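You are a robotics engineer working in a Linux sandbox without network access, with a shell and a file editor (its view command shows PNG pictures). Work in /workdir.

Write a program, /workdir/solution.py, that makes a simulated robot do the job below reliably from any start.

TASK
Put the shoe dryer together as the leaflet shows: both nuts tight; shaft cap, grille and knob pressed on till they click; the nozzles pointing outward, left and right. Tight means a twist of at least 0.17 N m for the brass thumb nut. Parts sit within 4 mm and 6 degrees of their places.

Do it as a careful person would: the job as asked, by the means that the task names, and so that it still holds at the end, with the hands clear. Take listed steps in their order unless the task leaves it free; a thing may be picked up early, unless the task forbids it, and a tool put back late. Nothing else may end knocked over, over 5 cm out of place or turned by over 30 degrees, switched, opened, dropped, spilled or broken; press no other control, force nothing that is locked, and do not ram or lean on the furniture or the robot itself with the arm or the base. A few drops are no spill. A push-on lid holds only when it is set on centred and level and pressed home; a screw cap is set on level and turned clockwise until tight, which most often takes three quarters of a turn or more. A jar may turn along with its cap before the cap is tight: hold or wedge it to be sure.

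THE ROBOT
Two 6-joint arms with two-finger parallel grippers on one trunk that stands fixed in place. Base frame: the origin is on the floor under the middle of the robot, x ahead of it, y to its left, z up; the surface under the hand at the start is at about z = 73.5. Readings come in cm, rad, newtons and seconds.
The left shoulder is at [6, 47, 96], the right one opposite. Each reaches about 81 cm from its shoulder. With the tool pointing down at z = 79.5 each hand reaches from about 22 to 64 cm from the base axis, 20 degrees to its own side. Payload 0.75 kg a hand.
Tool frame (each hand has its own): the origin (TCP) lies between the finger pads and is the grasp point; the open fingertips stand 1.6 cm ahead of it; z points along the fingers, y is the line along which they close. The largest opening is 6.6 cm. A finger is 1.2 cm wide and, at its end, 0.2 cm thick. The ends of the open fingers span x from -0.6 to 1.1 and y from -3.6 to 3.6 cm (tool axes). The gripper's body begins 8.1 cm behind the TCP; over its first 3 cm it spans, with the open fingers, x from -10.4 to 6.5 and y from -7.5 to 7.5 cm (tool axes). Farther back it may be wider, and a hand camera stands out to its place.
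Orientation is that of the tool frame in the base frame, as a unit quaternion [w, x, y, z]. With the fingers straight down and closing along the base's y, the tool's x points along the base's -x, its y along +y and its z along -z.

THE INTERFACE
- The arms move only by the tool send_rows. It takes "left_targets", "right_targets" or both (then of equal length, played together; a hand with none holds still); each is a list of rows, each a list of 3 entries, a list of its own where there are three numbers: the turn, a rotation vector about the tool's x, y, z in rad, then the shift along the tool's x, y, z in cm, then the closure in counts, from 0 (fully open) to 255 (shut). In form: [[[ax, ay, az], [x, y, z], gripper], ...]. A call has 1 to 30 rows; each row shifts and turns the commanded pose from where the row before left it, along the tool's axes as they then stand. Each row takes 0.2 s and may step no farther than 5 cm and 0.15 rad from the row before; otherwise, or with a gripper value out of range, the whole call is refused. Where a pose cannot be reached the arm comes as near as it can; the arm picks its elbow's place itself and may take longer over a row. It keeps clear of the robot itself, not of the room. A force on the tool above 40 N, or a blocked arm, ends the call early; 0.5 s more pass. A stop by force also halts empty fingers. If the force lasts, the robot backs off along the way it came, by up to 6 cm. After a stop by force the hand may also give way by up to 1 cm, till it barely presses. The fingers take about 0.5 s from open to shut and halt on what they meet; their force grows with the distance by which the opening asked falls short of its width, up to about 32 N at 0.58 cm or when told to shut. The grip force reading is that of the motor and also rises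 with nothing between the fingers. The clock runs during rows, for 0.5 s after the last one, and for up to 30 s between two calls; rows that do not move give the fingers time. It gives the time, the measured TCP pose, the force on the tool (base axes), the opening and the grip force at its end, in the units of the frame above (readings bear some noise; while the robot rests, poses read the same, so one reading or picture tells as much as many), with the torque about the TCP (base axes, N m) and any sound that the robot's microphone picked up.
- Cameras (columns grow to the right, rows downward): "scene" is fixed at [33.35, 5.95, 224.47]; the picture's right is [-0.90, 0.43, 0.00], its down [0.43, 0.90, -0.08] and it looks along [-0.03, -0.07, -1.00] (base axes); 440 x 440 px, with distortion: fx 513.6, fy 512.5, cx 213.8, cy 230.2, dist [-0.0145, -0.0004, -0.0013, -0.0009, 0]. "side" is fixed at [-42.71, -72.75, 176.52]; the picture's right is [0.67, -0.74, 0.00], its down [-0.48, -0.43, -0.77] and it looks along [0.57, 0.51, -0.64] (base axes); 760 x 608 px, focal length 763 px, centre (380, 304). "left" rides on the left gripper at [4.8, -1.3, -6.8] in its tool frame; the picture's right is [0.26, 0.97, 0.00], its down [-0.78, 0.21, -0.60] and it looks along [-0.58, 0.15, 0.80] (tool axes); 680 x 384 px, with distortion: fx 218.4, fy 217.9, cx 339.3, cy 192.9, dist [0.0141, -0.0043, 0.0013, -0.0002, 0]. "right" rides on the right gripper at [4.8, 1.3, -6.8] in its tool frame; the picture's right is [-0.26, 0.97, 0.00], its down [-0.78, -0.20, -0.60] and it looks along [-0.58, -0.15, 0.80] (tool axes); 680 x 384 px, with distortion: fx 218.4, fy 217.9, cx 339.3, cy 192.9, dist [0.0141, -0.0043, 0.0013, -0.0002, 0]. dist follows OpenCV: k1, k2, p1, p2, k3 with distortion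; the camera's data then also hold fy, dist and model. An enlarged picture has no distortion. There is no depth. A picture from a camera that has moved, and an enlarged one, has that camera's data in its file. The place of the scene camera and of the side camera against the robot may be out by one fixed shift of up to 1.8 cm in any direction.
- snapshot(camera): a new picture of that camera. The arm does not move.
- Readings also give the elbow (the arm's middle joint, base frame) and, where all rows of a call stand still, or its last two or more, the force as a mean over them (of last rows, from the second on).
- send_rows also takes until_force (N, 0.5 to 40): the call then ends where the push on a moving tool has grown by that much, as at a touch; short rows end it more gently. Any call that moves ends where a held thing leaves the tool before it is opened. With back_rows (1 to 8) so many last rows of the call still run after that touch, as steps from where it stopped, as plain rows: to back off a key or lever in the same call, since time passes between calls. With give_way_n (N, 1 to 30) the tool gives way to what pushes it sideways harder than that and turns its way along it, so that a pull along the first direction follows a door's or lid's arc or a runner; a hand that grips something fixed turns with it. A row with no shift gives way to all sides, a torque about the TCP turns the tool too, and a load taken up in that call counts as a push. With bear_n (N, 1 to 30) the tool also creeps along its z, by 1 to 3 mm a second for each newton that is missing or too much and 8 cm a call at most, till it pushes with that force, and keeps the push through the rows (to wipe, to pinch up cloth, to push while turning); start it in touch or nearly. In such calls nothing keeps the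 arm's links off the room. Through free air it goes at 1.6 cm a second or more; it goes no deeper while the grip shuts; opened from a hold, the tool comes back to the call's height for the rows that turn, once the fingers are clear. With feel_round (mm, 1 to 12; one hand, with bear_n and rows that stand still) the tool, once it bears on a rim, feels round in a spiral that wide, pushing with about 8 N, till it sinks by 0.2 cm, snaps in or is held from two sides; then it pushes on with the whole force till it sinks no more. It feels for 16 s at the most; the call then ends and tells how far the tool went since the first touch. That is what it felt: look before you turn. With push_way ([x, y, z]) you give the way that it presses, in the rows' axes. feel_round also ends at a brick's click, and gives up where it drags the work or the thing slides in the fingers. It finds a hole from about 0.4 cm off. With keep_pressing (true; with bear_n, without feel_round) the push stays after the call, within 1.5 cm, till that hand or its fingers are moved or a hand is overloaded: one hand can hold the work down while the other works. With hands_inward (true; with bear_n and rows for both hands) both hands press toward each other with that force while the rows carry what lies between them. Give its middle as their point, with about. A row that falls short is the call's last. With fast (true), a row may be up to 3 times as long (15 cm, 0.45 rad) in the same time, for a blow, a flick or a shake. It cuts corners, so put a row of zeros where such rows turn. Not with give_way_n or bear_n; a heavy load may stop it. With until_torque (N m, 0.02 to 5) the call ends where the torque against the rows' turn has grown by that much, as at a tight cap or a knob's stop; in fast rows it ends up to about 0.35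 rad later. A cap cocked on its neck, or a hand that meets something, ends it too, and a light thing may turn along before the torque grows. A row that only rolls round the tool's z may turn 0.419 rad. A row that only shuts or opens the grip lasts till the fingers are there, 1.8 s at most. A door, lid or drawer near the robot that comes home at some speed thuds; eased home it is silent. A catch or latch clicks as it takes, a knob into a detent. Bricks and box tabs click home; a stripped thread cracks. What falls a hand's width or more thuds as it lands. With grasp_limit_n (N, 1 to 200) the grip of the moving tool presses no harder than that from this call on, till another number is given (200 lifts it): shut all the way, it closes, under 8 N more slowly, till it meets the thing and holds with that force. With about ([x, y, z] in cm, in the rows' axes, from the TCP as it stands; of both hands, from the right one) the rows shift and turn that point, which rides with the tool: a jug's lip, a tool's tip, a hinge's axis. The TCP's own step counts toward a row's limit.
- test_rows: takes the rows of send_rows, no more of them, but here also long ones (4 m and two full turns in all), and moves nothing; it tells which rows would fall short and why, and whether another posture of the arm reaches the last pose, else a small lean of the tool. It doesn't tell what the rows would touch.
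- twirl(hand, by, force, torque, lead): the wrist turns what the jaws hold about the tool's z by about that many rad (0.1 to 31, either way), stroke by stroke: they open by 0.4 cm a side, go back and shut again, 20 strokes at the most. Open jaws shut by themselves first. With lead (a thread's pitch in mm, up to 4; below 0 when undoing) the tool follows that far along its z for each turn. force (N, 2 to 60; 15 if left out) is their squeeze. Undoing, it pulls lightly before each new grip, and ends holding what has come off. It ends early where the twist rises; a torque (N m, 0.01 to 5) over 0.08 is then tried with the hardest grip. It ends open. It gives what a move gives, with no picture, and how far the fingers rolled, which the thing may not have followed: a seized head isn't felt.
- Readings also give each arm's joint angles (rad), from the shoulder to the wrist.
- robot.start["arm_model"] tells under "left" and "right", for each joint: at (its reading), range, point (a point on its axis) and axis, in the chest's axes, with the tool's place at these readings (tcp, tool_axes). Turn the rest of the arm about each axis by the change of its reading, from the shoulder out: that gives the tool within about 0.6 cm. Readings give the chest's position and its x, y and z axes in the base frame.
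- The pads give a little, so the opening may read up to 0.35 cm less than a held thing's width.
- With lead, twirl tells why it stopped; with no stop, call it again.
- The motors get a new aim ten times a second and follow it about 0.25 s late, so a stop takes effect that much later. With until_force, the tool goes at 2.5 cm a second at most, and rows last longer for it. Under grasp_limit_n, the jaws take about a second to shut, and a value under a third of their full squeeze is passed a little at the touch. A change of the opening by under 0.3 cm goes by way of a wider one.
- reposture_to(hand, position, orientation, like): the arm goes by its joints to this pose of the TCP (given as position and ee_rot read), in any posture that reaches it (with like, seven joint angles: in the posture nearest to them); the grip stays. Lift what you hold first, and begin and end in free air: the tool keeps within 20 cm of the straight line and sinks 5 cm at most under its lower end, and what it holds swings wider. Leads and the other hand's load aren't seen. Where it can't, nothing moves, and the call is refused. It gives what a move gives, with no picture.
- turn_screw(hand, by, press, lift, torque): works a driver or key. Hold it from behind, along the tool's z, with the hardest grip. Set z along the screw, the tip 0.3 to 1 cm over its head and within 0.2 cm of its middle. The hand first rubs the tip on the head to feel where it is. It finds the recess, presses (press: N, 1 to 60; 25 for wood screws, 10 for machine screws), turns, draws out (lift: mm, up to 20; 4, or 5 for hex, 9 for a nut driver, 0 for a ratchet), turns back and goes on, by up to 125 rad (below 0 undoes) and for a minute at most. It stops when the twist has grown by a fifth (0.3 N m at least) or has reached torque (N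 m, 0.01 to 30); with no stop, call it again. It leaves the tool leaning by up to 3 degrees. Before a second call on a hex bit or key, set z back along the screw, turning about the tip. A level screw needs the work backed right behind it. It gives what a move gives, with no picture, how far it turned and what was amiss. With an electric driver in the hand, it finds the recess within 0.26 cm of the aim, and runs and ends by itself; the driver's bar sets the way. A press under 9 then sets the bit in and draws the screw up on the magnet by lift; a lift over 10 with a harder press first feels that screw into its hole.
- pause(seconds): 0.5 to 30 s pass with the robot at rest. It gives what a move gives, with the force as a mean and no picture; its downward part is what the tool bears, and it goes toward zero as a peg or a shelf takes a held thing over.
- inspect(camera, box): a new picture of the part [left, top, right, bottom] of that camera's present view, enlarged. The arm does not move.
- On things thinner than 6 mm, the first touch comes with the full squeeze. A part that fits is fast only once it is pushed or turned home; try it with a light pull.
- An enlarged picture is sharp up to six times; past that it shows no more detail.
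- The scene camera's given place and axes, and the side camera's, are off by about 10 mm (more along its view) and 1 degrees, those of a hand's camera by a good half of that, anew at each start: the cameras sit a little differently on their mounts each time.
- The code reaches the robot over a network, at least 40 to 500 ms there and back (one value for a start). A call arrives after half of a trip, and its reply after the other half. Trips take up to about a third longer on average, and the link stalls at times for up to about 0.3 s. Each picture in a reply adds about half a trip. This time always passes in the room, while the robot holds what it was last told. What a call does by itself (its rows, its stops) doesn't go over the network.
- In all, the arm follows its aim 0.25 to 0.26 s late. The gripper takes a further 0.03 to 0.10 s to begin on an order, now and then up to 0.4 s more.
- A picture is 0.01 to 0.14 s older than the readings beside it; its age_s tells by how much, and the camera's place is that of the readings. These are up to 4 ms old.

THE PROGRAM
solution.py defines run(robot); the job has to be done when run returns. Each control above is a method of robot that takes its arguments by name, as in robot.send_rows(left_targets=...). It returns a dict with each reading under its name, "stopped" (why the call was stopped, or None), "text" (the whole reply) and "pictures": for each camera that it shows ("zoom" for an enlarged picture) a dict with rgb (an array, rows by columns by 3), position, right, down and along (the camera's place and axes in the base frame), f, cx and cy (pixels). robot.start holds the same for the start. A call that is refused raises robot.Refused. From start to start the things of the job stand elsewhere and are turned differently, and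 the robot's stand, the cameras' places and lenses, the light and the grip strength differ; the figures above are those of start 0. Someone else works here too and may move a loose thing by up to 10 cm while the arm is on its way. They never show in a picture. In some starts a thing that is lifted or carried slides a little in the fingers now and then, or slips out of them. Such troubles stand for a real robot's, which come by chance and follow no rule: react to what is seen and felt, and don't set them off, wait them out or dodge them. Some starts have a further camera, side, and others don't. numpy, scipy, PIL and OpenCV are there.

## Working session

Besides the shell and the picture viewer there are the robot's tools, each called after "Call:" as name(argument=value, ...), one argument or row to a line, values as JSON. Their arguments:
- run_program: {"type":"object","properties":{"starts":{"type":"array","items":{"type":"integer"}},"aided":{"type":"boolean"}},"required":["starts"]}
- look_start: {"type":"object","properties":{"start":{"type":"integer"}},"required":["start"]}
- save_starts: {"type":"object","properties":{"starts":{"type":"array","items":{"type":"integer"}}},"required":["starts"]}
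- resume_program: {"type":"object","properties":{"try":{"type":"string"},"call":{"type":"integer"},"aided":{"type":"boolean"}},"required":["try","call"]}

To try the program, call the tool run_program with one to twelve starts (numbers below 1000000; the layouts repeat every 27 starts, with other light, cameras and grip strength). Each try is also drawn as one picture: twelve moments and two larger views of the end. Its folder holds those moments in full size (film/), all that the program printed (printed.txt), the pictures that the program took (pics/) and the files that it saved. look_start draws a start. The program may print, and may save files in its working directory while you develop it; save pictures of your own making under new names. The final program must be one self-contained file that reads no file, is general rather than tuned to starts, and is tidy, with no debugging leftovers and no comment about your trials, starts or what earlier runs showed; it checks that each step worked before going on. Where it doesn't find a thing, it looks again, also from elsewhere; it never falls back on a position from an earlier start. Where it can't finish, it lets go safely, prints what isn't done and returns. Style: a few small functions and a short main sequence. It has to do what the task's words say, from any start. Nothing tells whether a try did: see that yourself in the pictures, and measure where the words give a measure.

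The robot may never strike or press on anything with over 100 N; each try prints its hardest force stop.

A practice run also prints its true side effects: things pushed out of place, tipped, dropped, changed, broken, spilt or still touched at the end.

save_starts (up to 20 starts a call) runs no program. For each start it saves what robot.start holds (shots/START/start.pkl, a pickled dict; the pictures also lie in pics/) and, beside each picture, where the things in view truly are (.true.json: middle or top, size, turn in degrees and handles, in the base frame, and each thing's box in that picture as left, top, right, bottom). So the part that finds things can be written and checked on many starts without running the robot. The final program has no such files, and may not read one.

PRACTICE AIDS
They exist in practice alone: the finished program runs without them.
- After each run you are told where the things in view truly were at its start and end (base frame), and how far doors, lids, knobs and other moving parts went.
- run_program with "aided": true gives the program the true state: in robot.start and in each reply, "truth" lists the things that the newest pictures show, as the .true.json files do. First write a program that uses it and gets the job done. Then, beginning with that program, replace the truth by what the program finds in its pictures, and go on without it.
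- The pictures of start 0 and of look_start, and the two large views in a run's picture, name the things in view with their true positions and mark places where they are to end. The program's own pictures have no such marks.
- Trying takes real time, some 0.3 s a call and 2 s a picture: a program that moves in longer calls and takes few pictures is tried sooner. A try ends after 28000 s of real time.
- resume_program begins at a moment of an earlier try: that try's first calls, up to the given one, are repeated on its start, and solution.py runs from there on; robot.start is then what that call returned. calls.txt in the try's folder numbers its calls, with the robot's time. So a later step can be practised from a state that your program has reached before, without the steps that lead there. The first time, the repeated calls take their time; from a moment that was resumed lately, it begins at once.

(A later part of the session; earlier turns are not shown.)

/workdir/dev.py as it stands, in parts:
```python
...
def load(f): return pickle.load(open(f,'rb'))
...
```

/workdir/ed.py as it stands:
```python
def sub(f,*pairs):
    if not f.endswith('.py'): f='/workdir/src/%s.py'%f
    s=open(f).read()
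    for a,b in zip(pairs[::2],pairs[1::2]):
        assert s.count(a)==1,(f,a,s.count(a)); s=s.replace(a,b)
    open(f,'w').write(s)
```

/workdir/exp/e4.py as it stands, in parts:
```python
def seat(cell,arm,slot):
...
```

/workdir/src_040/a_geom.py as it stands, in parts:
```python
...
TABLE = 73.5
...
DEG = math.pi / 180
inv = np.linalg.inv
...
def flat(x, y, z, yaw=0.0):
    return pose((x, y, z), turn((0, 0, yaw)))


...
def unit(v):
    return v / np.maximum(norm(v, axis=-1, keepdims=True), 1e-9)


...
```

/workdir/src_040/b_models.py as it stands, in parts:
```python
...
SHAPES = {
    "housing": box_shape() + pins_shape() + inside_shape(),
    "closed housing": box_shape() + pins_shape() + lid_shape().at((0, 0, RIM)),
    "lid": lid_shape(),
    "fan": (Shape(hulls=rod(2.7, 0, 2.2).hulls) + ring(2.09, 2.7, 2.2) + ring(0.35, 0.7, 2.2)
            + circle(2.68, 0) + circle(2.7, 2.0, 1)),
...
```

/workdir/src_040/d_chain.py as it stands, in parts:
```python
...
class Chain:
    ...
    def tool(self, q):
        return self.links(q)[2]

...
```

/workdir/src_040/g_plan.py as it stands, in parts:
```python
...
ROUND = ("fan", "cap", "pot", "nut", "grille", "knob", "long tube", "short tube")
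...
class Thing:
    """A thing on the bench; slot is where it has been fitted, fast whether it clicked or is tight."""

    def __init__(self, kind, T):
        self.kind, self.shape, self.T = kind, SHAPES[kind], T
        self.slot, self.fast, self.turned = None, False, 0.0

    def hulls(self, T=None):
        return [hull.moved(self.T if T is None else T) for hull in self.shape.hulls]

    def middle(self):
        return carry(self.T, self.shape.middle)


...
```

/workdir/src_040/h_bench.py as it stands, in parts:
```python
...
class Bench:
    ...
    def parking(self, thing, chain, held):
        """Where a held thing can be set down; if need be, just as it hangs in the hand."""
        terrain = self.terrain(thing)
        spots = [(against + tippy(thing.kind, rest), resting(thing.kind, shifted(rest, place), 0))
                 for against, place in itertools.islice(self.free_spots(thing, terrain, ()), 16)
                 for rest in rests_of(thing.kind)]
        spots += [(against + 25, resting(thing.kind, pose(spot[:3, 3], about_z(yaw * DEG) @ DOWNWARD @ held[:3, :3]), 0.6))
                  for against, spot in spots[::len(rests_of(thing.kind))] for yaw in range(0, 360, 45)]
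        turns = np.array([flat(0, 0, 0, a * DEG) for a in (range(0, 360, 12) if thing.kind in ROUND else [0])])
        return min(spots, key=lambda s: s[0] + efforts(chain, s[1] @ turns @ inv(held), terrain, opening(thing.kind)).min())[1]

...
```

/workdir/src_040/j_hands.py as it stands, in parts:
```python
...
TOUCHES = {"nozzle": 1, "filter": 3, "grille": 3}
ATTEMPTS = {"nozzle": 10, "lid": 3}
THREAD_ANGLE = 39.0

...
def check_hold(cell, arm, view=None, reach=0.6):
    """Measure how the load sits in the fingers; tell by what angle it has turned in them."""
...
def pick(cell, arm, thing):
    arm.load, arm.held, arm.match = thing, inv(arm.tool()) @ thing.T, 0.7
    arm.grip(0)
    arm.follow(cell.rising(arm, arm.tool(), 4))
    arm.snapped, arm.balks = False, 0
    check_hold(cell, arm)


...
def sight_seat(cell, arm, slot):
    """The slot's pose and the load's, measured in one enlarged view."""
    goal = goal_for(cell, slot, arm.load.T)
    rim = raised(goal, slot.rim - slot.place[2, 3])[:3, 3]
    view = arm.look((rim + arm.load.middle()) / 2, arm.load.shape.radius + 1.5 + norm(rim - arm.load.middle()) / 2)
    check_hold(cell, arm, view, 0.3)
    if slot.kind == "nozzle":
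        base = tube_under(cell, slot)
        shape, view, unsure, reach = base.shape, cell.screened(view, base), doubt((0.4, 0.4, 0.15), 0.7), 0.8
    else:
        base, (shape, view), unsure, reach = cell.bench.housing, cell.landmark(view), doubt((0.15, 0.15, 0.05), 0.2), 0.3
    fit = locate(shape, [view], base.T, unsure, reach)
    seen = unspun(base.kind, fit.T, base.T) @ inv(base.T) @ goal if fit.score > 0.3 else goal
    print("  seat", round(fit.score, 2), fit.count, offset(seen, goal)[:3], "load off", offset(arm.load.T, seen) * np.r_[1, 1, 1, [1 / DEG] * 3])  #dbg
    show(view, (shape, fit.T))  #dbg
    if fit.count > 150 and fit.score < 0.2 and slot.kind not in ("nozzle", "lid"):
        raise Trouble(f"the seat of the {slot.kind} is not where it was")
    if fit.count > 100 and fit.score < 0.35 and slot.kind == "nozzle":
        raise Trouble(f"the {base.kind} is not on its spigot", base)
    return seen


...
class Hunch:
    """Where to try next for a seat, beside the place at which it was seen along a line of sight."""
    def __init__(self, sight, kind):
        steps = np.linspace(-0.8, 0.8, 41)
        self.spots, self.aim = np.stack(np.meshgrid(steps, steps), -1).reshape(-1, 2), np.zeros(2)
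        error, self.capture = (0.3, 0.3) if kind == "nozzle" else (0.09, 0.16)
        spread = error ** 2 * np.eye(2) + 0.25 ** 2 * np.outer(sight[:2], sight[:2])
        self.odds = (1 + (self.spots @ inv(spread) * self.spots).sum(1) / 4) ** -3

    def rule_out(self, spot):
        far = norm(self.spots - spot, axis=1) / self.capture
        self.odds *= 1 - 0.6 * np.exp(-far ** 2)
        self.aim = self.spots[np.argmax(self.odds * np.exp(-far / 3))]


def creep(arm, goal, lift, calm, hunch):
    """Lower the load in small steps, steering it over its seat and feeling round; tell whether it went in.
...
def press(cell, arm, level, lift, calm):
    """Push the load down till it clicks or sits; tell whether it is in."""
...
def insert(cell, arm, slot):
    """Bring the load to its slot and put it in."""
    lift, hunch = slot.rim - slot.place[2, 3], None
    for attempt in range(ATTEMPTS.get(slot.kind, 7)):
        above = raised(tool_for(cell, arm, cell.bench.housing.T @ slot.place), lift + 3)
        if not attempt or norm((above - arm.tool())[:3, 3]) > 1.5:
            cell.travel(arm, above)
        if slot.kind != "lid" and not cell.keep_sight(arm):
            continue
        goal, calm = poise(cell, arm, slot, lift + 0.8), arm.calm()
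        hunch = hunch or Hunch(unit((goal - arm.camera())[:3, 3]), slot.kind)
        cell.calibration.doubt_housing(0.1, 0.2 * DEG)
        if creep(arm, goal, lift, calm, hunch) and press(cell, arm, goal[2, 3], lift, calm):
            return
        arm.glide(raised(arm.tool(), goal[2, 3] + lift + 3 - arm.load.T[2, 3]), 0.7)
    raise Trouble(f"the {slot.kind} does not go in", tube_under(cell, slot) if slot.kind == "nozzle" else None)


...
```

```bash
cd /workdir && cat > e90.py <<'E'
from ed import sub
sub('j_hands','''    """The slot's pose and the load's, measured in one enlarged view."""''','''    """The slot's pose and the load's, measured in one enlarged view. The lid hides its seat."""''',
'''    check_hold(cell, arm, view, 0.3)
    if slot.kind == "nozzle":''','''    check_hold(cell, arm, view, 0.3)
    if slot.kind == "lid":
        return goal
    if slot.kind == "nozzle":''',
'''slot.kind not in ("nozzle", "lid"):''','''slot.kind != "nozzle":''',
'''ATTEMPTS = {"nozzle": 10, "lid": 3}
''','''AIMING = {"nozzle": (0.3, 0.3), "lid": (0.2, 0.2)}  # how far off a seat may be seen, and from how far it takes its part
''',
'''(0.3, 0.3) if kind == "nozzle" else (0.09, 0.16)''','''AIMING.get(kind, (0.09, 0.16))''',
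'''range(ATTEMPTS.get(slot.kind, 7))''','''range(ATTEMPTS.get(slot.kind, 7))''',
'''        if creep(arm, goal, lift, calm, hunch) and press(cell, arm, goal[2, 3], lift, calm):
            return
''','''        entered, spot = creep(arm, goal, lift, calm, hunch), (arm.load.T - goal)[:2, 3]
        if entered and press(cell, arm, goal[2, 3], lift, calm):
            return
        if entered and slot.kind == "lid":
            hunch.rule_out(spot)
''','''THREAD_ANGLE = 39.0''','''ATTEMPTS = {"nozzle": 10, "lid": 5}
THREAD_ANGLE = 39.0''',
'''    arm.load, arm.held, arm.match = thing, inv(arm.tool()) @ thing.T, 0.7
''','''    arm.load, arm.held, arm.match, thing.source = thing, inv(arm.tool()) @ thing.T, 0.7, thing.T
''')
sub('g_plan','''    """A thing on the bench; slot is where it has been fitted, fast whether it clicked or is tight."""''',
'''    """A thing on the bench; source is where it was last picked up, slot where it has been fitted,
    fast whether it clicked or is tight."""''',
'''self.kind, self.shape, self.T = kind, SHAPES[kind], T''','''self.kind, self.shape, self.T, self.source = kind, SHAPES[kind], T, T''')
sub('h_bench','''        """Where a held thing can be set down; if need be, just as it hangs in the hand."""''',
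'''        """Where a held thing can be set down; if need be, just as it hangs in the hand, or where it came from."""''',
'''        turns = np.array([flat(0, 0, 0, a * DEG) for a in (range(0, 360, 12) if thing.kind in ROUND else [0])])
        return min(spots,''','''        spots.append((4 if thing.kind == "lid" and thing.source[2, 3] < TABLE + 0.6 else 60, thing.source))
        turns = np.array([flat(0, 0, 0, a * DEG) for a in (range(0, 360, 12) if thing.kind in ROUND else [0])])
        return min(spots,''')
E
python e90.py && python build.py exp/common.py exp/full.py && python lint.py && cat > t90.py <<'E'
exec(open("dev.py").read())
h=Hunch(unit(np.array([.5,0,-.8])),"lid")
for k in range(14):
    print(h.aim); h.rule_out(h.aim)
E
python t90.py; cat build.py; cat lint.py; grep -n "TOUCHES =" -A4 src/j_hands.py
```

```text
2725 lines
unused START
unused brief
unused restore
[0. 0.]
[0. 0.]
[0.2 0. ]
[-0.2  0. ]
[-0.16 -0.16]
[ 0.08 -0.2 ]
[0.04 0.2 ]
[-0.16  0.2 ]
[-0.32  0.12]
[-0.36 -0.08]
[-0.12 -0.28]
[ 0.28 -0.16]
[0.32 0.12]
[0.2  0.24]
"""build.py [--final] [--upto LETTER] [extra files]: concatenate src/*.py (+extras) into solution.py"""
import sys,glob,re
a=sys.argv[1:]; final='--final' in a; a=[x for x in a if x!='--final']; upto='z'
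if '--upto' in a: i=a.index('--upto'); upto=a[i+1]; del a[i:i+2]
t=''.join(open(f).read() for f in [f for f in sorted(glob.glob('/workdir/src/*.py')) if f.split('/')[-1][0]<=upto]+a)
if final: t=''.join(l for l in t.splitlines(True) if not l.rstrip().endswith('#dbg')); t=re.sub(r'\n{4,}','\n\n\n',t).rstrip()+'\n'
compile(t,'solution.py','exec'); open('/workdir/solution.py','w').write(t); print(len(t.splitlines()),'lines')
"""undefined / unused names and attributes in solution.py"""
import ast,builtins,symtable,re,collections
src=open('/workdir/solution.py').read(); tree=ast.parse(src); top=symtable.symtable(src,'s','exec')
G={s.get_name() for s in top.get_symbols() if s.is_assigned() or s.is_imported() or s.is_namespace()}
def walk(t):
    for s in t.get_symbols():
        if s.is_global() and s.is_referenced() and s.get_name() not in G and not hasattr(builtins,s.get_name()): print('undefined',s.get_name(),t.get_name())
    for c in t.get_children(): walk(c)
walk(top)
words=collections.Counter(re.findall(r'\w+',src))
defs={n.name for n in ast.walk(tree) if isinstance(n,(ast.FunctionDef,ast.ClassDef))}
attrs={n.attr for n in ast.walk(tree) if isinstance(n,ast.Attribute) and isinstance(n.ctx,ast.Store)}
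for n in sorted(G|defs|attrs):
    if words[n]<2 and not n.startswith('__'): print('unused',n)
for n in ast.walk(tree):
    if isinstance(n,ast.Attribute) and isinstance(n.value,ast.Name) and n.value.id in('arm','cell','bench','thing','nut','view','self','hunch') and n.attr not in defs|attrs|G and n.attr not in('CELL','LOW','SIZE','MARGINS','SLOTS'): print('attr?',n.value.id,n.attr,n.lineno)
6:TOUCHES = {"nozzle": 1, "filter": 3, "grille": 3}
7-AIMING = {"nozzle": (0.3, 0.3), "lid": (0.2, 0.2)}  # how far off a seat may be seen, and from how far it takes its part
8-ATTEMPTS = {"nozzle": 10, "lid": 5}
9-THREAD_ANGLE = 39.0
10-
```

Call:
run_program(
  starts=[1021,1003,1025,1002,1008,1000,1012,1013,1015,1018,1024,1026],
)

```text
start 1021: the program ran to its end; ended at 1578 s after 1163 calls; force stops 0; side effects: none; picture: runs/041_start1021/film.png
truly, at the start (base frame, cm): dryer housing middle [46.2, -8.3, 77.5], turned 179.0 degrees; yellow fan wheel middle [26.4, -0.1, 74.6], turned -58.0 degrees; blue filter middle [34.1, 29.5, 76.5], turned 0.0 degrees; green charcoal pot middle [31.5, 15.0, 75.6], turned 148.0 degrees; blue filter middle [34.0, 25.1, 76.5], turned 0.0 degrees; green charcoal pot middle [35.5, 7.3, 75.6], turned -153.0 degrees; dryer lid middle [50.8, 18.3, 74.8], turned -89.0 degrees; long air tube middle [52.2, -62.0, 80.6], turned 128.0 degrees; orange nozzle middle [36.8, -30.4, 77.1], turned 37.0 degrees; long air tube middle [54.5, -28.3, 80.6], turned 66.0 degrees; orange nozzle middle [50.5, -37.4, 77.1], turned 12.0 degrees; short air tube middle [53.2, -44.3, 77.6], turned -106.0 degrees; orange nozzle middle [33.1, -45.8, 77.1], turned -171.0 degrees; short air tube middle [33.9, -23.2, 77.6], turned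 -11.0 degrees; orange nozzle middle [31.8, -54.8, 77.1], turned -40.0 degrees; red shaft cap middle [25.3, 8.4, 74.2], turned 59.0 degrees
truly, at the end (base frame, cm): dryer housing middle [39.8, -6.9, 77.5], turned 179.0 degrees; yellow fan wheel middle [39.8, -6.8, 76.6], turned -169.0 degrees; blue filter middle [35.6, -6.8, 76.7], turned -91.0 degrees; green charcoal pot middle [30.6, -6.6, 76.4], turned -33.0 degrees; blue filter middle [44.0, -7.0, 76.7], turned -91.0 degrees; green charcoal pot middle [48.9, -7.1, 76.4], turned 121.0 degrees; dryer lid middle [39.8, -6.9, 81.0], turned 180.0 degrees; long air tube middle [50.0, -10.9, 87.2], turned 92.0 degrees; orange nozzle middle [28.3, -2.7, 89.7], turned 178.0 degrees; long air tube middle [29.6, -10.8, 87.2], turned -116.0 degrees; orange nozzle middle [51.3, -10.9, 95.7], turned -1.0 degrees; short air tube middle [50.0, -2.9, 84.2], turned 129.0 degrees; orange nozzle middle [51.4, -2.9, 89.7], turned 0.0 degrees; short air tube middle [29.6, -2.8, 84.2], turned 175.0 degrees; orange nozzle middle [28.2, -10.8, 95.7], turned 180.0 degrees; red shaft cap middle [39.8, -6.9, 78.5], turned -74.0 degrees

start 1003: the program ran to its end; ended at 1703 s after 1268 calls; force stops 0; side effects: none; picture: runs/041_start1003/film.png
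truly, at the start (base frame, cm): dryer housing middle [39.2, -9.2, 77.5], turned 177.0 degrees; yellow fan wheel middle [20.2, 11.9, 74.6], turned -35.0 degrees; blue filter middle [31.8, 35.6, 76.5], turned -11.0 degrees; green charcoal pot middle [29.5, 19.9, 75.6], turned 97.0 degrees; blue filter middle [31.0, 31.3, 76.5], turned -11.0 degrees; green charcoal pot middle [25.8, 3.9, 75.6], turned -8.0 degrees; dryer lid middle [48.0, 17.5, 74.8], turned 81.0 degrees; long air tube middle [52.6, -31.3, 80.6], turned 72.0 degrees; orange nozzle middle [36.6, -22.5, 77.1], turned -26.0 degrees; long air tube middle [58.7, -25.6, 80.6], turned 166.0 degrees; orange nozzle middle [36.4, -31.1, 77.1], turned 34.0 degrees; short air tube middle [68.0, -45.9, 77.6], turned 96.0 degrees; orange nozzle middle [55.3, -40.7, 77.1], turned 159.0 degrees; short air tube middle [27.8, -32.6, 77.6], turned -144.0 degrees; orange nozzle middle [37.4, -42.7, 77.1], turned 124.0 degrees; red shaft cap middle [34.8, 11.6, 74.2], turned -166.0 degrees
truly, at the end (base frame, cm): dryer housing middle [39.0, -9.6, 77.5], turned 177.0 degrees; blue filter middle [34.8, -9.5, 76.7], turned -92.0 degrees; green charcoal pot middle [29.7, -9.3, 76.4], turned -97.0 degrees; blue filter middle [43.2, -9.9, 76.7], turned 88.0 degrees; green charcoal pot middle [48.2, -9.9, 76.4], turned -113.0 degrees; dryer lid middle [38.9, -9.5, 81.0], turned 177.0 degrees; long air tube middle [49.0, -14.0, 87.2], turned -27.0 degrees; orange nozzle middle [27.1, -12.9, 95.7], turned 177.0 degrees; long air tube middle [28.5, -13.0, 87.2], turned -18.0 degrees; orange nozzle middle [50.4, -14.1, 95.7], turned -4.0 degrees; short air tube middle [29.0, -5.0, 84.2], turned -88.0 degrees; orange nozzle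 middle [27.6, -5.1, 89.7], turned 179.0 degrees; short air tube middle [49.3, -6.1, 84.2], turned -89.0 degrees; orange nozzle middle [50.7, -6.2, 89.7], turned -4.0 degrees; red shaft cap middle [39.0, -9.6, 78.5], turned -50.0 degrees; brass thumb nut middle [39.2, -4.0, 80.8], turned -3.0 degrees

start 1025: the program ran to its end; ended at 1892 s after 1281 calls; force stops 0; side effects: none; picture: runs/041_start1025/film.png
truly, at the start (base frame, cm): dryer housing middle [50.2, -4.3, 77.5], turned -174.0 degrees; yellow fan wheel middle [50.4, 10.8, 74.6], turned 176.0 degrees; blue filter middle [37.0, 30.7, 76.5], turned 26.0 degrees; green charcoal pot middle [58.3, 11.4, 75.6], turned 1.0 degrees; blue filter middle [38.9, 26.8, 76.5], turned 26.0 degrees; green charcoal pot middle [29.9, 27.3, 75.6], turned 74.0 degrees; dryer lid middle [57.7, 34.6, 74.8], turned -104.0 degrees; long air tube middle [46.1, -47.2, 80.6], turned -128.0 degrees; orange nozzle middle [35.5, -19.9, 77.1], turned 164.0 degrees; long air tube middle [59.8, -43.6, 80.6], turned -12.0 degrees; orange nozzle middle [55.4, -26.9, 77.1], turned 76.0 degrees; short air tube middle [30.9, -3.6, 77.6], turned -131.0 degrees; orange nozzle middle [47.1, -32.0, 77.9], turned 180.0 degrees; short air tube middle [66.6, -18.9, 77.6], turned -179.0 degrees; orange nozzle middle [37.7, -48.7, 75.0], turned -109.0 degrees; red shaft cap middle [38.6, 11.2, 74.2], turned -134.0 degrees
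truly, at the end (base frame, cm): dryer housing middle [44.5, -3.3, 77.5], turned -178.0 degrees; yellow fan wheel middle [44.5, -3.3, 76.6], turned 135.0 degrees; blue filter middle [40.3, -3.5, 76.7], turned 92.0 degrees; green charcoal pot middle [35.4, -3.7, 76.4], turned 37.0 degrees; blue filter middle [48.7, -3.1, 76.7], turned -88.0 degrees; green charcoal pot middle [53.8, -2.9, 76.4], turned -175.0 degrees; dryer lid middle [44.5, -3.2, 81.0], turned -179.0 degrees; long air tube middle [54.9, -6.9, 87.2], turned -163.0 degrees; orange nozzle middle [56.1, 0.9, 89.7], turned -1.0 degrees; long air tube middle [34.4, -7.4, 87.2], turned -132.0 degrees; orange nozzle middle [56.3, -6.9, 95.7], turned 1.0 degrees; short air tube middle [54.7, 1.0, 84.2], turned -73.0 degrees; orange nozzle middle [32.9, 0.6, 89.7], turned -179.0 degrees; short air tube middle [34.3, 0.6, 84.2], turned 128.0 degrees; orange nozzle middle [33.0, -7.3, 95.7], turned -180.0 degrees; red shaft cap middle [44.5, -3.3, 78.5], turned -71.0 degrees

start 1002: the program ran to its end; ended at 2098 s after 1354 calls; force stops 0; side effects: none; picture: runs/041_start1002/film.png
truly, at the start (base frame, cm): dryer housing middle [52.5, 1.6, 77.5], turned 120.0 degrees; yellow fan wheel middle [31.6, 9.8, 74.6], turned -140.0 degrees; blue filter middle [37.2, 45.6, 76.5], turned -26.0 degrees; green charcoal pot middle [30.0, 26.3, 75.6], turned -149.0 degrees; blue filter middle [35.3, 41.6, 76.5], turned -26.0 degrees; green charcoal pot middle [37.7, 22.4, 75.6], turned 60.0 degrees; dryer lid middle [54.0, 34.5, 74.8], turned -76.0 degrees; long air tube middle [35.2, -29.0, 80.6], turned -83.0 degrees; orange nozzle middle [49.3, -18.9, 77.9], turned -180.0 degrees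; long air tube middle [36.2, -40.0, 80.6], turned 172.0 degrees; orange nozzle middle [40.7, -20.3, 77.1], turned 17.0 degrees; short air tube middle [41.7, -49.5, 77.6], turned 134.0 degrees; orange nozzle middle [49.1, -30.0, 77.9], turned -180.0 degrees; short air tube middle [53.3, -47.1, 77.6], turned 151.0 degrees; orange nozzle middle [67.2, -37.2, 77.1], turned -159.0 degrees; red shaft cap middle [35.9, -3.6, 74.2], turned 23.0 degrees
truly, at the end (base frame, cm): dryer housing middle [44.0, 4.3, 77.5], turned 121.0 degrees; yellow fan wheel middle [44.0, 4.3, 76.6], turned 60.0 degrees; blue filter middle [46.1, 0.8, 76.7], turned 31.0 degrees; green charcoal pot middle [39.4, 12.2, 76.4], turned 120.0 degrees; blue filter middle [41.9, 7.9, 76.7], turned 31.0 degrees; green charcoal pot middle [48.7, -3.5, 76.4], turned 83.0 degrees; dryer lid middle [44.1, 4.4, 81.0], turned 121.0 degrees; long air tube middle [46.0, -6.4, 87.2], turned 175.0 degrees; orange nozzle middle [34.6, 12.2, 95.7], turned 122.0 degrees; long air tube middle [35.4, 11.0, 87.2], turned 113.0 degrees; orange nozzle middle [41.5, 16.3, 89.7], turned 122.0 degrees; short air tube middle [52.9, -2.2, 84.2], turned 51.0 degrees; orange nozzle middle [53.6, -3.4, 89.7], turned -57.0 degrees; short air tube middle [42.2, 15.2, 84.2], turned 178.0 degrees; orange nozzle middle [46.7, -7.6, 95.7], turned -59.0 degrees; red shaft cap middle [44.0, 4.3, 78.5], turned 9.0 degrees

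start 1008: the program ran to its end; ended at 2563 s after 2203 calls; force stops 0; side effects: none; picture: runs/041_start1008/film.png
truly, at the start (base frame, cm): dryer housing middle [46.5, -4.7, 77.5], turned 92.0 degrees; yellow fan wheel middle [28.3, 0.7, 74.6], turned -73.0 degrees; blue filter middle [28.3, 37.9, 76.5], turned 11.0 degrees; green charcoal pot middle [24.1, -11.9, 75.6], turned 153.0 degrees; blue filter middle [29.1, 33.6, 76.5], turned 11.0 degrees; green charcoal pot middle [31.8, 25.7, 75.6], turned -125.0 degrees; dryer lid middle [44.8, 31.5, 74.8], turned -85.0 degrees; long air tube middle [57.4, -36.2, 80.6], turned -136.0 degrees; orange nozzle middle [37.6, -23.9, 77.1], turned -48.0 degrees; long air tube middle [50.7, -53.3, 80.6], turned 50.0 degrees; orange nozzle middle [33.8, -31.4, 77.1], turned -174.0 degrees; short air tube middle [50.2, -25.2, 77.6], turned 119.0 degrees; orange nozzle middle [43.5, -35.2, 77.9], turned -147.0 degrees; short air tube middle [27.8, -39.7, 77.6], turned -15.0 degrees; orange nozzle middle [58.1, -45.9, 75.0], turned -25.0 degrees; red shaft cap middle [26.3, 21.1, 74.2], turned -14.0 degrees
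truly, at the end (base frame, cm): dryer housing middle [35.1, -2.8, 77.5], turned 101.0 degrees; yellow fan wheel middle [35.0, -2.8, 76.6], turned 4.0 degrees; blue filter middle [34.2, 1.3, 76.7], turned -169.0 degrees; green charcoal pot middle [36.7, -11.8, 76.4], turned -107.0 degrees; blue filter middle [35.8, -6.9, 76.7], turned 11.0 degrees; green charcoal pot middle [33.3, 6.3, 76.4], turned 109.0 degrees; dryer lid middle [35.0, -2.8, 81.0], turned 100.0 degrees; long air tube middle [32.9, -13.6, 87.2], turned -35.0 degrees; orange nozzle middle [41.1, -13.4, 89.7], turned -78.0 degrees; long air tube middle [29.3, 6.5, 87.2], turned -119.0 degrees; orange nozzle middle [33.3, -15.0, 95.7], turned -79.0 degrees; short air tube middle [40.8, -12.1, 84.2], turned -137.0 degrees; orange nozzle middle [36.9, 9.3, 89.7], turned 100.0 degrees; short air tube middle [37.1, 7.9, 84.2], turned -59.0 degrees; orange nozzle middle [29.1, 7.9, 95.7], turned 100.0 degrees; red shaft cap middle [35.1, -2.8, 78.5], turned 154.0 degrees

start 1000: the program ran to its end; ended at 1733 s after 1291 calls; force stops 0; side effects: none; picture: runs/041_start1000/film.png
truly, at the start (base frame, cm): dryer housing middle [49.8, -9.2, 77.5], turned -94.0 degrees; yellow fan wheel middle [35.2, -9.5, 74.6], turned 17.0 degrees; blue filter middle [34.8, 35.3, 76.5], turned -16.0 degrees; green charcoal pot middle [34.4, 12.9, 75.6], turned 128.0 degrees; blue filter middle [33.6, 31.0, 76.5], turned -16.0 degrees; green charcoal pot middle [35.0, -0.6, 75.6], turned 81.0 degrees; dryer lid middle [51.2, 22.3, 74.8], turned -84.0 degrees; long air tube middle [70.7, -29.1, 80.6], turned -62.0 degrees; orange nozzle middle [29.8, -22.5, 77.1], turned -119.0 degrees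; long air tube middle [63.6, -36.4, 80.6], turned -44.0 degrees; orange nozzle middle [39.8, -36.7, 77.1], turned 97.0 degrees; short air tube middle [73.1, -46.0, 77.6], turned 122.0 degrees; orange nozzle middle [48.3, -39.5, 77.9], turned -19.0 degrees; short air tube middle [64.2, -24.1, 77.6], turned 5.0 degrees; orange nozzle middle [46.9, -64.5, 75.0], turned -57.0 degrees; red shaft cap middle [29.1, -2.9, 74.2], turned 136.0 degrees
truly, at the end (base frame, cm): dryer housing middle [40.7, -7.4, 77.5], turned -96.0 degrees; yellow fan wheel middle [40.7, -7.5, 76.6], turned -21.0 degrees; blue filter middle [41.2, -3.3, 76.7], turned -6.0 degrees; green charcoal pot middle [41.7, 1.8, 76.4], turned -40.0 degrees; blue filter middle [40.2, -11.6, 76.7], turned 175.0 degrees; green charcoal pot middle [39.8, -16.6, 76.4], turned 34.0 degrees; dryer lid middle [40.8, -7.5, 81.0], turned -96.0 degrees; long air tube middle [43.8, -18.1, 87.2], turned -157.0 degrees; orange nozzle middle [37.9, 4.3, 89.7], turned 84.0 degrees; long air tube middle [45.8, 2.2, 87.2], turned -55.0 degrees; orange nozzle middle [45.9, 3.6, 95.7], turned 84.0 degrees; short air tube middle [35.9, -17.3, 84.2], turned 80.0 degrees; orange nozzle middle [43.7, -19.6, 95.7], turned -95.0 degrees; short air tube middle [37.8, 3.0, 84.2], turned -1.0 degrees; orange nozzle middle [35.8, -18.7, 89.7], turned -94.0 degrees; red shaft cap middle [40.7, -7.4, 78.5], turned -86.0 degrees

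start 1012: the program ran to its end; ended at 2651 s after 1239 calls; force stops 0; side effects: none; picture: runs/041_start1012/film.png
truly, at the start (base frame, cm): dryer housing middle [44.0, 6.5, 77.5], turned -90.0 degrees; yellow fan wheel middle [30.0, 15.7, 74.6], turned 117.0 degrees; blue filter middle [31.7, 45.5, 76.5], turned 1.0 degrees; green charcoal pot middle [26.6, 28.8, 75.6], turned 112.0 degrees; blue filter middle [31.8, 41.1, 76.5], turned 1.0 degrees; green charcoal pot middle [25.2, 55.3, 75.6], turned -169.0 degrees; dryer lid middle [47.1, 39.7, 74.8], turned -99.0 degrees; long air tube middle [49.5, -38.2, 80.6], turned -166.0 degrees; orange nozzle middle [57.4, -16.0, 75.0], turned 49.0 degrees; long air tube middle [52.1, -43.6, 80.6], turned 2.0 degrees; orange nozzle middle [29.6, -13.4, 77.1], turned -18.0 degrees; short air tube middle [54.6, 2.1, 77.6], turned 174.0 degrees; orange nozzle middle [31.4, -33.7, 77.1], turned 123.0 degrees; short air tube middle [24.8, -31.8, 77.6], turned 52.0 degrees; orange nozzle middle [35.5, -35.3, 75.8], turned -79.0 degrees; red shaft cap middle [54.5, -10.5, 74.2], turned 80.0 degrees
truly, at the end (base frame, cm): dryer housing middle [33.5, 7.2, 77.5], turned -90.0 degrees; yellow fan wheel middle [33.5, 7.1, 76.6], turned 41.0 degrees; blue filter middle [33.6, 11.4, 76.7], turned -1.0 degrees; green charcoal pot middle [33.3, -2.0, 76.4], turned 22.0 degrees; blue filter middle [33.5, 3.0, 76.7], turned -1.0 degrees; green charcoal pot middle [33.6, 16.3, 76.4], turned 49.0 degrees; dryer lid middle [33.5, 7.2, 81.0], turned -90.0 degrees; long air tube middle [49.5, -38.2, 80.6], turned -166.0 degrees; orange nozzle middle [57.4, -16.0, 75.0], turned 49.0 degrees; long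 air tube middle [52.1, -43.6, 80.6], turned 2.0 degrees; orange nozzle middle [29.6, -13.4, 77.1], turned -18.0 degrees; short air tube middle [54.6, 2.1, 77.6], turned 174.0 degrees; orange nozzle middle [31.4, -33.7, 77.1], turned 123.0 degrees; short air tube middle [24.8, -31.8, 77.6], turned 52.0 degrees; orange nozzle middle [35.5, -35.3, 75.8], turned -79.0 degrees; red shaft cap middle [33.5, 7.2, 78.5], turned 105.0 degrees

start 1013: the program ran to its end; ended at 2381 s after 1535 calls; force stops 0; side effects: none; picture: runs/041_start1013/film.png
truly, at the start (base frame, cm): dryer housing middle [48.0, -9.9, 77.5], turned -89.0 degrees; yellow fan wheel middle [32.7, -5.5, 74.6], turned 93.0 degrees; blue filter middle [41.9, 26.4, 76.5], turned -18.0 degrees; green charcoal pot middle [31.9, 8.3, 75.6], turned 66.0 degrees; blue filter middle [40.5, 22.2, 76.5], turned -18.0 degrees; green charcoal pot middle [60.9, -10.0, 75.6], turned -149.0 degrees; dryer lid middle [54.7, 20.1, 74.8], turned -89.0 degrees; long air tube middle [72.8, -44.1, 80.6], turned 14.0 degrees; orange nozzle middle [40.6, -33.8, 77.1], turned 5.0 degrees; long air tube middle [66.2, -26.5, 80.6], turned 54.0 degrees; orange nozzle middle [65.5, -39.6, 75.4], turned -22.0 degrees; short air tube middle [58.8, -31.3, 77.6], turned 178.0 degrees; orange nozzle middle [42.8, -45.3, 77.1], turned -154.0 degrees; short air tube middle [29.2, -33.7, 77.6], turned -13.0 degrees; orange nozzle middle [33.6, -41.4, 77.1], turned 108.0 degrees; red shaft cap middle [32.4, 24.3, 74.2], turned -130.0 degrees
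truly, at the end (base frame, cm): dryer housing middle [36.5, -10.9, 77.5], turned -90.0 degrees; yellow fan wheel middle [36.5, -10.9, 76.6], turned -77.0 degrees; blue filter middle [36.4, -6.7, 76.7], turned 0.0 degrees; green charcoal pot middle [36.5, -1.7, 76.4], turned 72.0 degrees; blue filter middle [36.6, -15.0, 76.7], turned -180.0 degrees; green charcoal pot middle [36.6, -20.0, 76.4], turned 100.0 degrees; dryer lid middle [36.5, -10.9, 81.0], turned -90.0 degrees; long air tube middle [40.5, -21.1, 87.2], turned -76.0 degrees; orange nozzle middle [40.6, -22.5, 95.7], turned -90.0 degrees; long air tube middle [40.6, -0.7, 87.2], turned 24.0 degrees; orange nozzle middle [32.5, -22.4, 89.7], turned -91.0 degrees; short air tube middle [32.6, -0.7, 84.2], turned 166.0 degrees; orange nozzle middle [40.5, 0.7, 95.7], turned 91.0 degrees; short air tube middle [32.5, -21.1, 84.2], turned -103.0 degrees; orange nozzle middle [32.6, 0.7, 89.7], turned 89.0 degrees; red shaft cap middle [36.5, -10.9, 78.5], turned -107.0 degrees

start 1015: the program ran to its end; ended at 2531 s after 1575 calls; force stops 0; side effects: none; picture: runs/041_start1015/film.png
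truly, at the start (base frame, cm): dryer housing middle [54.9, 12.3, 77.5], turned -84.0 degrees; yellow fan wheel middle [40.3, 12.8, 74.6], turned 70.0 degrees; blue filter middle [38.4, 47.5, 76.5], turned 16.0 degrees; green charcoal pot middle [42.3, 58.0, 75.6], turned -175.0 degrees; blue filter middle [39.6, 43.3, 76.5], turned 16.0 degrees; green charcoal pot middle [35.8, -2.4, 75.6], turned -20.0 degrees; dryer lid middle [55.0, 45.6, 74.8], turned 84.0 degrees; long air tube middle [72.3, -7.6, 80.6], turned -132.0 degrees; orange nozzle middle [38.7, -13.4, 77.1], turned -1.0 degrees; long air tube middle [49.6, -34.8, 80.6], turned -151.0 degrees; orange nozzle middle [64.6, -23.4, 75.0], turned -64.0 degrees; short air tube middle [42.4, 0.3, 77.6], turned 11.0 degrees; orange nozzle middle [40.3, -22.5, 77.1], turned -124.0 degrees; short air tube middle [62.2, -12.4, 77.6], turned 16.0 degrees; orange nozzle middle [33.2, -25.0, 77.1], turned -89.0 degrees; red shaft cap middle [43.4, 25.2, 74.2], turned 22.0 degrees
truly, at the end (base frame, cm): dryer housing middle [39.5, 9.9, 77.5], turned -85.0 degrees; yellow fan wheel middle [39.5, 9.9, 76.6], turned 53.0 degrees; blue filter middle [39.1, 14.1, 76.7], turned 5.0 degrees; green charcoal pot middle [40.2, 0.8, 76.4], turned 110.0 degrees; blue filter middle [39.9, 5.7, 76.7], turned -176.0 degrees; green charcoal pot middle [38.7, 19.2, 76.4], turned -110.0 degrees; dryer lid middle [39.6, 9.9, 81.0], turned -85.0 degrees; long air tube middle [44.4, 0.1, 87.2], turned -171.0 degrees; orange nozzle middle [42.7, 21.9, 95.7], turned 95.0 degrees; long air tube middle [42.8, 20.4, 87.2], turned 170.0 degrees; orange nozzle middle [34.8, 21.2, 89.7], turned 94.0 degrees; short air tube middle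 [34.8, 19.8, 84.2], turned -178.0 degrees; orange nozzle middle [36.6, -1.9, 89.7], turned -85.0 degrees; short air tube middle [36.4, -0.5, 84.2], turned -47.0 degrees; orange nozzle middle [44.5, -1.3, 95.7], turned -83.0 degrees; red shaft cap middle [39.5, 9.9, 78.5], turned -57.0 degrees

start 1018: the program ran to its end; ended at 1553 s after 1165 calls; force stops 0; side effects: none; picture: runs/041_start1018/film.png
truly, at the start (base frame, cm): dryer housing middle [39.0, 6.5, 77.5], turned -90.0 degrees; yellow fan wheel middle [22.0, 19.4, 74.6], turned 95.0 degrees; blue filter middle [23.8, 40.2, 76.5], turned 3.0 degrees; green charcoal pot middle [22.0, 50.1, 75.6], turned 126.0 degrees; blue filter middle [24.0, 35.8, 76.5], turned 3.0 degrees; green charcoal pot middle [54.5, 6.5, 75.6], turned -73.0 degrees; dryer lid middle [42.3, 38.9, 74.8], turned -71.0 degrees; long air tube middle [50.2, -23.3, 80.6], turned 29.0 degrees; orange nozzle middle [53.0, -17.9, 75.0], turned -11.0 degrees; long air tube middle [21.3, -23.0, 80.6], turned 34.0 degrees; orange nozzle middle [37.3, -18.6, 77.9], turned 176.0 degrees; short air tube middle [28.6, -30.4, 77.6], turned -152.0 degrees; orange nozzle middle [36.8, -25.6, 77.9], turned 176.0 degrees; short air tube middle [56.2, -10.5, 77.6], turned -103.0 degrees; orange nozzle middle [46.2, -39.9, 77.1], turned -20.0 degrees; red shaft cap middle [20.3, -5.8, 74.2], turned 94.0 degrees
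truly, at the end (base frame, cm): dryer housing middle [39.7, 5.8, 77.5], turned -89.0 degrees; yellow fan wheel middle [39.8, 5.8, 76.6], turned 89.0 degrees; blue filter middle [39.7, 10.0, 76.7], turned 1.0 degrees; green charcoal pot middle [39.9, -3.4, 76.4], turned -133.0 degrees; blue filter middle [39.9, 1.6, 76.7], turned -179.0 degrees; green charcoal pot middle [39.6, 15.0, 76.4], turned 23.0 degrees; dryer lid middle [39.8, 5.9, 81.0], turned -90.0 degrees; long air tube middle [43.9, 16.1, 87.2], turned -44.0 degrees; orange nozzle middle [35.9, -5.6, 89.7], turned -90.0 degrees; long air tube middle [43.8, -4.3, 87.2], turned -63.0 degrees; orange nozzle middle [43.9, -5.7, 95.7], turned -90.0 degrees; short air tube middle [35.9, -4.3, 84.2], turned -166.0 degrees; orange nozzle middle [43.8, 17.5, 95.7], turned 89.0 degrees; short air tube middle [35.8, 16.1, 84.2], turned 52.0 degrees; orange nozzle middle [35.8, 17.4, 89.7], turned 90.0 degrees; red shaft cap middle [39.7, 5.8, 78.5], turned -43.0 degrees

start 1024: the program ran to its end; ended at 1904 s after 1312 calls; force stops 0; side effects: none; picture: runs/041_start1024/film.png
truly, at the start (base frame, cm): dryer housing middle [58.9, -9.1, 77.5], turned -87.0 degrees; yellow fan wheel middle [36.9, 6.4, 74.6], turned -141.0 degrees; blue filter middle [47.0, 33.1, 76.5], turned -13.0 degrees; green charcoal pot middle [46.3, 16.3, 75.6], turned 156.0 degrees; blue filter middle [46.0, 28.8, 76.5], turned -13.0 degrees; green charcoal pot middle [38.2, -20.7, 75.6], turned 34.0 degrees; dryer lid middle [60.3, 25.9, 74.8], turned -91.0 degrees; long air tube middle [68.8, -56.6, 80.6], turned -113.0 degrees; orange nozzle middle [40.5, -30.3, 77.1], turned 6.0 degrees; long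 air tube middle [73.1, -48.2, 80.6], turned -136.0 degrees; orange nozzle middle [68.3, -38.1, 75.0], turned 24.0 degrees; short air tube middle [71.9, -24.4, 77.6], turned 160.0 degrees; orange nozzle middle [44.7, -37.3, 77.1], turned 69.0 degrees; short air tube middle [65.0, -43.9, 77.6], turned 82.0 degrees; orange nozzle middle [41.5, -56.5, 77.1], turned 97.0 degrees; red shaft cap middle [39.9, -6.1, 74.2], turned -147.0 degrees
truly, at the end (base frame, cm): dryer housing middle [42.1, -8.1, 77.5], turned -85.0 degrees; yellow fan wheel middle [42.1, -8.1, 76.6], turned -157.0 degrees; blue filter middle [41.8, -3.9, 76.7], turned 5.0 degrees; green charcoal pot middle [41.2, 1.1, 76.4], turned -109.0 degrees; blue filter middle [42.4, -12.2, 76.7], turned -175.0 degrees; green charcoal pot middle [42.8, -17.2, 76.4], turned -52.0 degrees; dryer lid middle [42.1, -8.1, 81.0], turned -85.0 degrees; long air tube middle [45.1, 2.4, 87.2], turned -72.0 degrees; orange nozzle middle [47.1, -19.4, 95.7], turned -85.0 degrees; long air tube middle [47.0, -17.9, 87.2], turned 150.0 degrees; orange nozzle middle [39.2, -20.0, 89.7], turned -84.0 degrees; short air tube middle [39.0, -18.6, 84.2], turned 98.0 degrees; orange nozzle middle [45.0, 3.8, 95.7], turned 93.0 degrees; short air tube middle [37.2, 1.7, 84.2], turned 117.0 degrees; orange nozzle middle [37.1, 3.1, 89.7], turned 95.0 degrees; red shaft cap middle [42.1, -8.1, 78.5], turned 168.0 degrees

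start 1026: the program ran to its end; ended at 1688 s after 1189 calls; force stops 0; side effects: none; picture: runs/041_start1026/film.png
truly, at the start (base frame, cm): dryer housing middle [41.8, -4.6, 77.5], turned -83.0 degrees; yellow fan wheel middle [27.2, -5.1, 74.6], turned -95.0 degrees; blue filter middle [26.5, 39.0, 76.5], turned -4.0 degrees; green charcoal pot middle [34.5, 23.5, 75.6], turned -85.0 degrees; blue filter middle [26.2, 34.6, 76.5], turned -4.0 degrees; green charcoal pot middle [26.1, 21.5, 75.6], turned 157.0 degrees; dryer lid middle [48.9, 26.8, 74.8], turned -86.0 degrees; long air tube middle [60.8, -31.9, 80.6], turned 93.0 degrees; orange nozzle middle [42.1, -23.0, 77.9], turned 180.0 degrees; long air tube middle [54.6, -23.8, 80.6], turned -57.0 degrees; orange nozzle middle [34.3, -25.0, 77.1], turned -85.0 degrees; short air tube middle [26.4, -28.9, 77.6], turned -129.0 degrees; orange nozzle middle [32.4, -44.1, 77.1], turned 130.0 degrees; short air tube middle [61.6, -14.4, 77.6], turned 8.0 degrees; orange nozzle middle [59.3, -48.9, 77.1], turned 171.0 degrees; red shaft cap middle [31.1, 18.8, 74.2], turned 100.0 degrees
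truly, at the end (base frame, cm): dryer housing middle [33.6, -3.2, 77.5], turned -81.0 degrees; yellow fan wheel middle [33.6, -3.2, 76.6], turned -73.0 degrees; blue filter middle [33.0, 0.9, 76.7], turned 9.0 degrees; green charcoal pot middle [34.9, -12.3, 76.4], turned 1.0 degrees; blue filter middle [34.2, -7.4, 76.7], turned -171.0 degrees; green charcoal pot middle [32.2, 5.9, 76.4], turned -92.0 degrees; dryer lid middle [33.6, -3.1, 81.0], turned -82.0 degrees; long air tube middle [36.2, 7.6, 87.2], turned 72.0 degrees; orange nozzle middle [35.9, 9.0, 95.7], turned 99.0 degrees; long air tube middle [39.0, -12.6, 87.2], turned -139.0 degrees; orange nozzle middle [31.3, -15.3, 89.7], turned -82.0 degrees; short air tube middle [28.2, 6.5, 84.2], turned -79.0 degrees; orange nozzle middle [28.0, 7.9, 89.7], turned 98.0 degrees; short air tube middle [31.1, -13.8, 84.2], turned -62.0 degrees; orange nozzle middle [39.3, -14.0, 95.7], turned -82.0 degrees; red shaft cap middle [33.6, -3.2, 78.5], turned -114.0 degrees
```

```bash
cd /workdir && cp -r src src_041; for d in runs/041_start*; do echo == $d; grep "^Trouble\|^Stopped\|Not done\|put together\|Error" $d/log.txt | uniq -c | cut -c1-150; done
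```

```text
== runs/041_start1000
      1 The shoe dryer is put together.
== runs/041_start1002
      1 Trouble: the pot is not where it was
      1 Trouble: the nut is not tight yet
      1 The shoe dryer is put together.
== runs/041_start1003
      1 Trouble: the nut is not where it was
      1 The shoe dryer is put together.
== runs/041_start1008
      3 Trouble: the grille does not go in
      1 Trouble: the nozzle does not sit right
      1 The shoe dryer is put together.
== runs/041_start1012
      1 Trouble: the nut is not in the fingers
      2 Trouble: there is no way to get at the part
      2 Trouble: the nut is not where it was
      8 Trouble: no nut is to be seen
      1 Stopped: no nut is to be seen
      1 Not done: nut, grille, knob, long tube, long tube, short tube, short tube, nozzle, nozzle, nozzle, nozzle
== runs/041_start1013
      1 Trouble: the cap is not where it was
      1 The shoe dryer is put together.
== runs/041_start1015
      1 Trouble: there is no way to get at the part
      1 Trouble: the nozzle does not go in
      1 The shoe dryer is put together.
== runs/041_start1018
      1 The shoe dryer is put together.
== runs/041_start1021
      1 The shoe dryer is put together.
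== runs/041_start1024
      1 The shoe dryer is put together.
== runs/041_start1025
      1 The shoe dryer is put together.
== runs/041_start1026
      1 The shoe dryer is put together.
```

```bash
cd /workdir && awk '/^== done lid/,0' runs/041_start1012/log.txt | tr -d '\r' | sed ':a;N;$!ba;s/\n     \[o/ [o/g' | grep -v "travel\|stroke\|wrench\|  nut \|ease" | cut -c1-150 | awk '/no nut is to be/{n++} n<1' | grep -v "^      [0-9]" | tail -60
```

```text
   lower [ 0.06 -0.05  0.08] [-1.7  4.4  7.5]
  hold 0.64 143 2.33 [ 0.05 -0.02 -0.03  0.21  1.64 -0.  ] [o107] c425
   in 0.1 [-0.02 -0.02  1.  ]
  housing 0.62 563 [ 0.07 -0.05 -0.06] [-0.22 -0.47 -0.07] [o108] c429
  track nut 0.68 144 0.68 [-0.08 -0.   -0.03] [-0.13  0.19 -0.  ] [o109] c430
  face 0.84 0.1 1.0
  FINAL nut False [ 0.09  0.03  0.09  0.91 -1.1   0.  ]
TIGHTEN left 2.7 3.9000000000000012 [ 0. -0. -1.]
  track nut 0.66 144 0.66 [ 0.   -0.2   0.25] [ 0.09 -0.02  0.  ] [o110] c433
  track nut 0.56 144 0.56 [-0.02  0.02  0.01] [ 0.12 -0.02  0.02] [o111] c435
  at pick [-0.01 -0.02  0.01]
  track nut 0.5 144 0.5 [ 0.03 -0.03 -0.18] [0.18 0.08 0.03] [o112] c447
  track nut 0.51 144 0.51 [ 0.11 -0.05 -0.05] [-0.04 -0.09 -0.32] [o113] c456
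  track nut 0.49 143 0.49 [ 0.04 -0.03 -0.08] [ 0.16 -0.07 -0.13] [o114] c466
  track nut 0.51 144 0.51 [ 0.02  0.02 -0.05] [-0.   -0.05 -0.27] [o115] c476
  track nut 0.52 144 0.52 [ 0.03 -0.03 -0.05] [ 0.1  -0.02  0.09] [o116] c486
  track nut 0.48 144 0.48 [ 0.23 -0.17 -0.1 ] [-0.12 -0.05 -0.44] [o117] c496
  track nut 0.51 144 0.51 [ 0.06 -0.06 -0.02] [ 0.09 -0.03 -0.08] [o118] c506
  track nut 0.56 144 0.56 [ 0.02 -0.01 -0.1 ] [ 0.11 -0.08  0.06] [o119] c515
  track nut 0.59 144 0.59 [0.07 0.   0.  ] [-0.   -0.06 -0.35] [o120] c524
  track nut 0.54 144 0.54 [-0.04  0.02 -0.1 ] [ 0.03 -0.05 -0.15] [o121] c534
  track nut 0.52 145 0.52 [ 0.11  0.01 -0.08] [-0.11  0.   -0.53] [o122] c547
  housing 0.65 364 [ 0.74 -0.2  -0.07] [ 0.28 -0.11 -1.93] [o123] c561
  track nut 0.62 144 0.62 [-0.69  0.32  0.07] [-0.69  0.37  0.07] [o124] c562
  TIGHT 2 39.2 [-0.03 -0.2   0.11]
== done nut call 562 cpu 52 wall 667
  housing 0.62 962 [-0.01  0.02 -0.02] [ 0.   -0.01 -0.4 ] [o125] c573
  found long tube 0.61 [ 51.25 -37.1   73.5 ] 1.0 [o126] c573
  found nut 0.59 [74.76 34.9  74.69] -0.0 [o133] c591
  found nut 0.45 [71.1  31.99 74.69] -0.0 [o134] c593
  track nut 0.4 181 0.4 [ 0.35 -0.28 -0.58] [-1.58  0.65 -1.46] [o135] c595
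Trouble: there is no way to get at the part
  housing 0.62 962 [-0.01  0.02 -0.02] [ 0.   -0.01 -0.39] [o136] c605 [o137] c605
  track nut 0.41 179 0.41 [ 2.12  1.94 -0.55] [-0.17  0.04 11.67] [o138] c607
Trouble: there is no way to get at the part
  housing 0.62 962 [-0.01  0.02 -0.02] [ 0.   -0.01 -0.39] [o139] c617 [o140] c617
  track nut 0.23 166 0.23 [ 0.98 -1.55 -0.04] [ 0.82 -0.2  -3.09] [o141] c619
Trouble: the nut is not where it was
  housing 0.62 962 [-0.01  0.02 -0.02] [ 0.   -0.01 -0.39] [o143] c631
  found grille 0.72 [ 68.02 -14.56  73.5 ] 1.0
  found long tube 0.61 [ 51.25 -37.1   73.5 ] 1.0
  found long tube 0.6 [ 53.98 -42.37  73.5 ] 1.0
  found nozzle 0.72 [ 29.44 -12.44  73.46] 1.0
  found nozzle 0.69 [ 37.2  -31.59  78.95] -0.91
  found nozzle 0.58 [ 33.99 -33.93  73.44] 1.0
  found nozzle 0.52 [ 60.4  -18.2   75.21] -0.14
  found short tube 0.65 [55.28  3.26 73.5 ] 1.0
  found short tube 0.61 [ 26.46 -31.26  73.5 ] 1.0
  found knob 0.65 [ 66.   -24.42  73.5 ] 1.0 [o144] c631
  housing 0.62 962 [-0.01  0.02 -0.02] [ 0.   -0.01 -0.4 ] [o145] c640 [o146] c640
  found nut 0.56 [74.65 34.85 74.69] -0.0 [o153] c658
  found nut 0.49 [29.98 66.92 73.9 ] 0.69 [o155] c662
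  found nut 0.51 [29.59 60.97 73.9 ] 0.69 [o165] c686
  found nut 0.46 [29.45 67.09 73.9 ] 0.69 [o166] c688
  track nut 0.24 155 0.24 [-0.01 -0.01  0.65] [-0.45 -0.11 -2.43] [o167] c690
Trouble: the nut is not where it was
  housing 0.62 962 [-0.01  0.02 -0.02] [ 0.   -0.01 -0.39] [o169] c702 [o170] c702
  housing 0.62 962 [-0.01  0.02 -0.02] [ 0.   -0.01 -0.39] [o171] c711 [o172] c711
  found nut 0.59 [74.56 34.97 74.69] -0.0 [o179] c729
  found nut 0.51 [24.4   5.55 74.69] -0.0 [o191] c757
```

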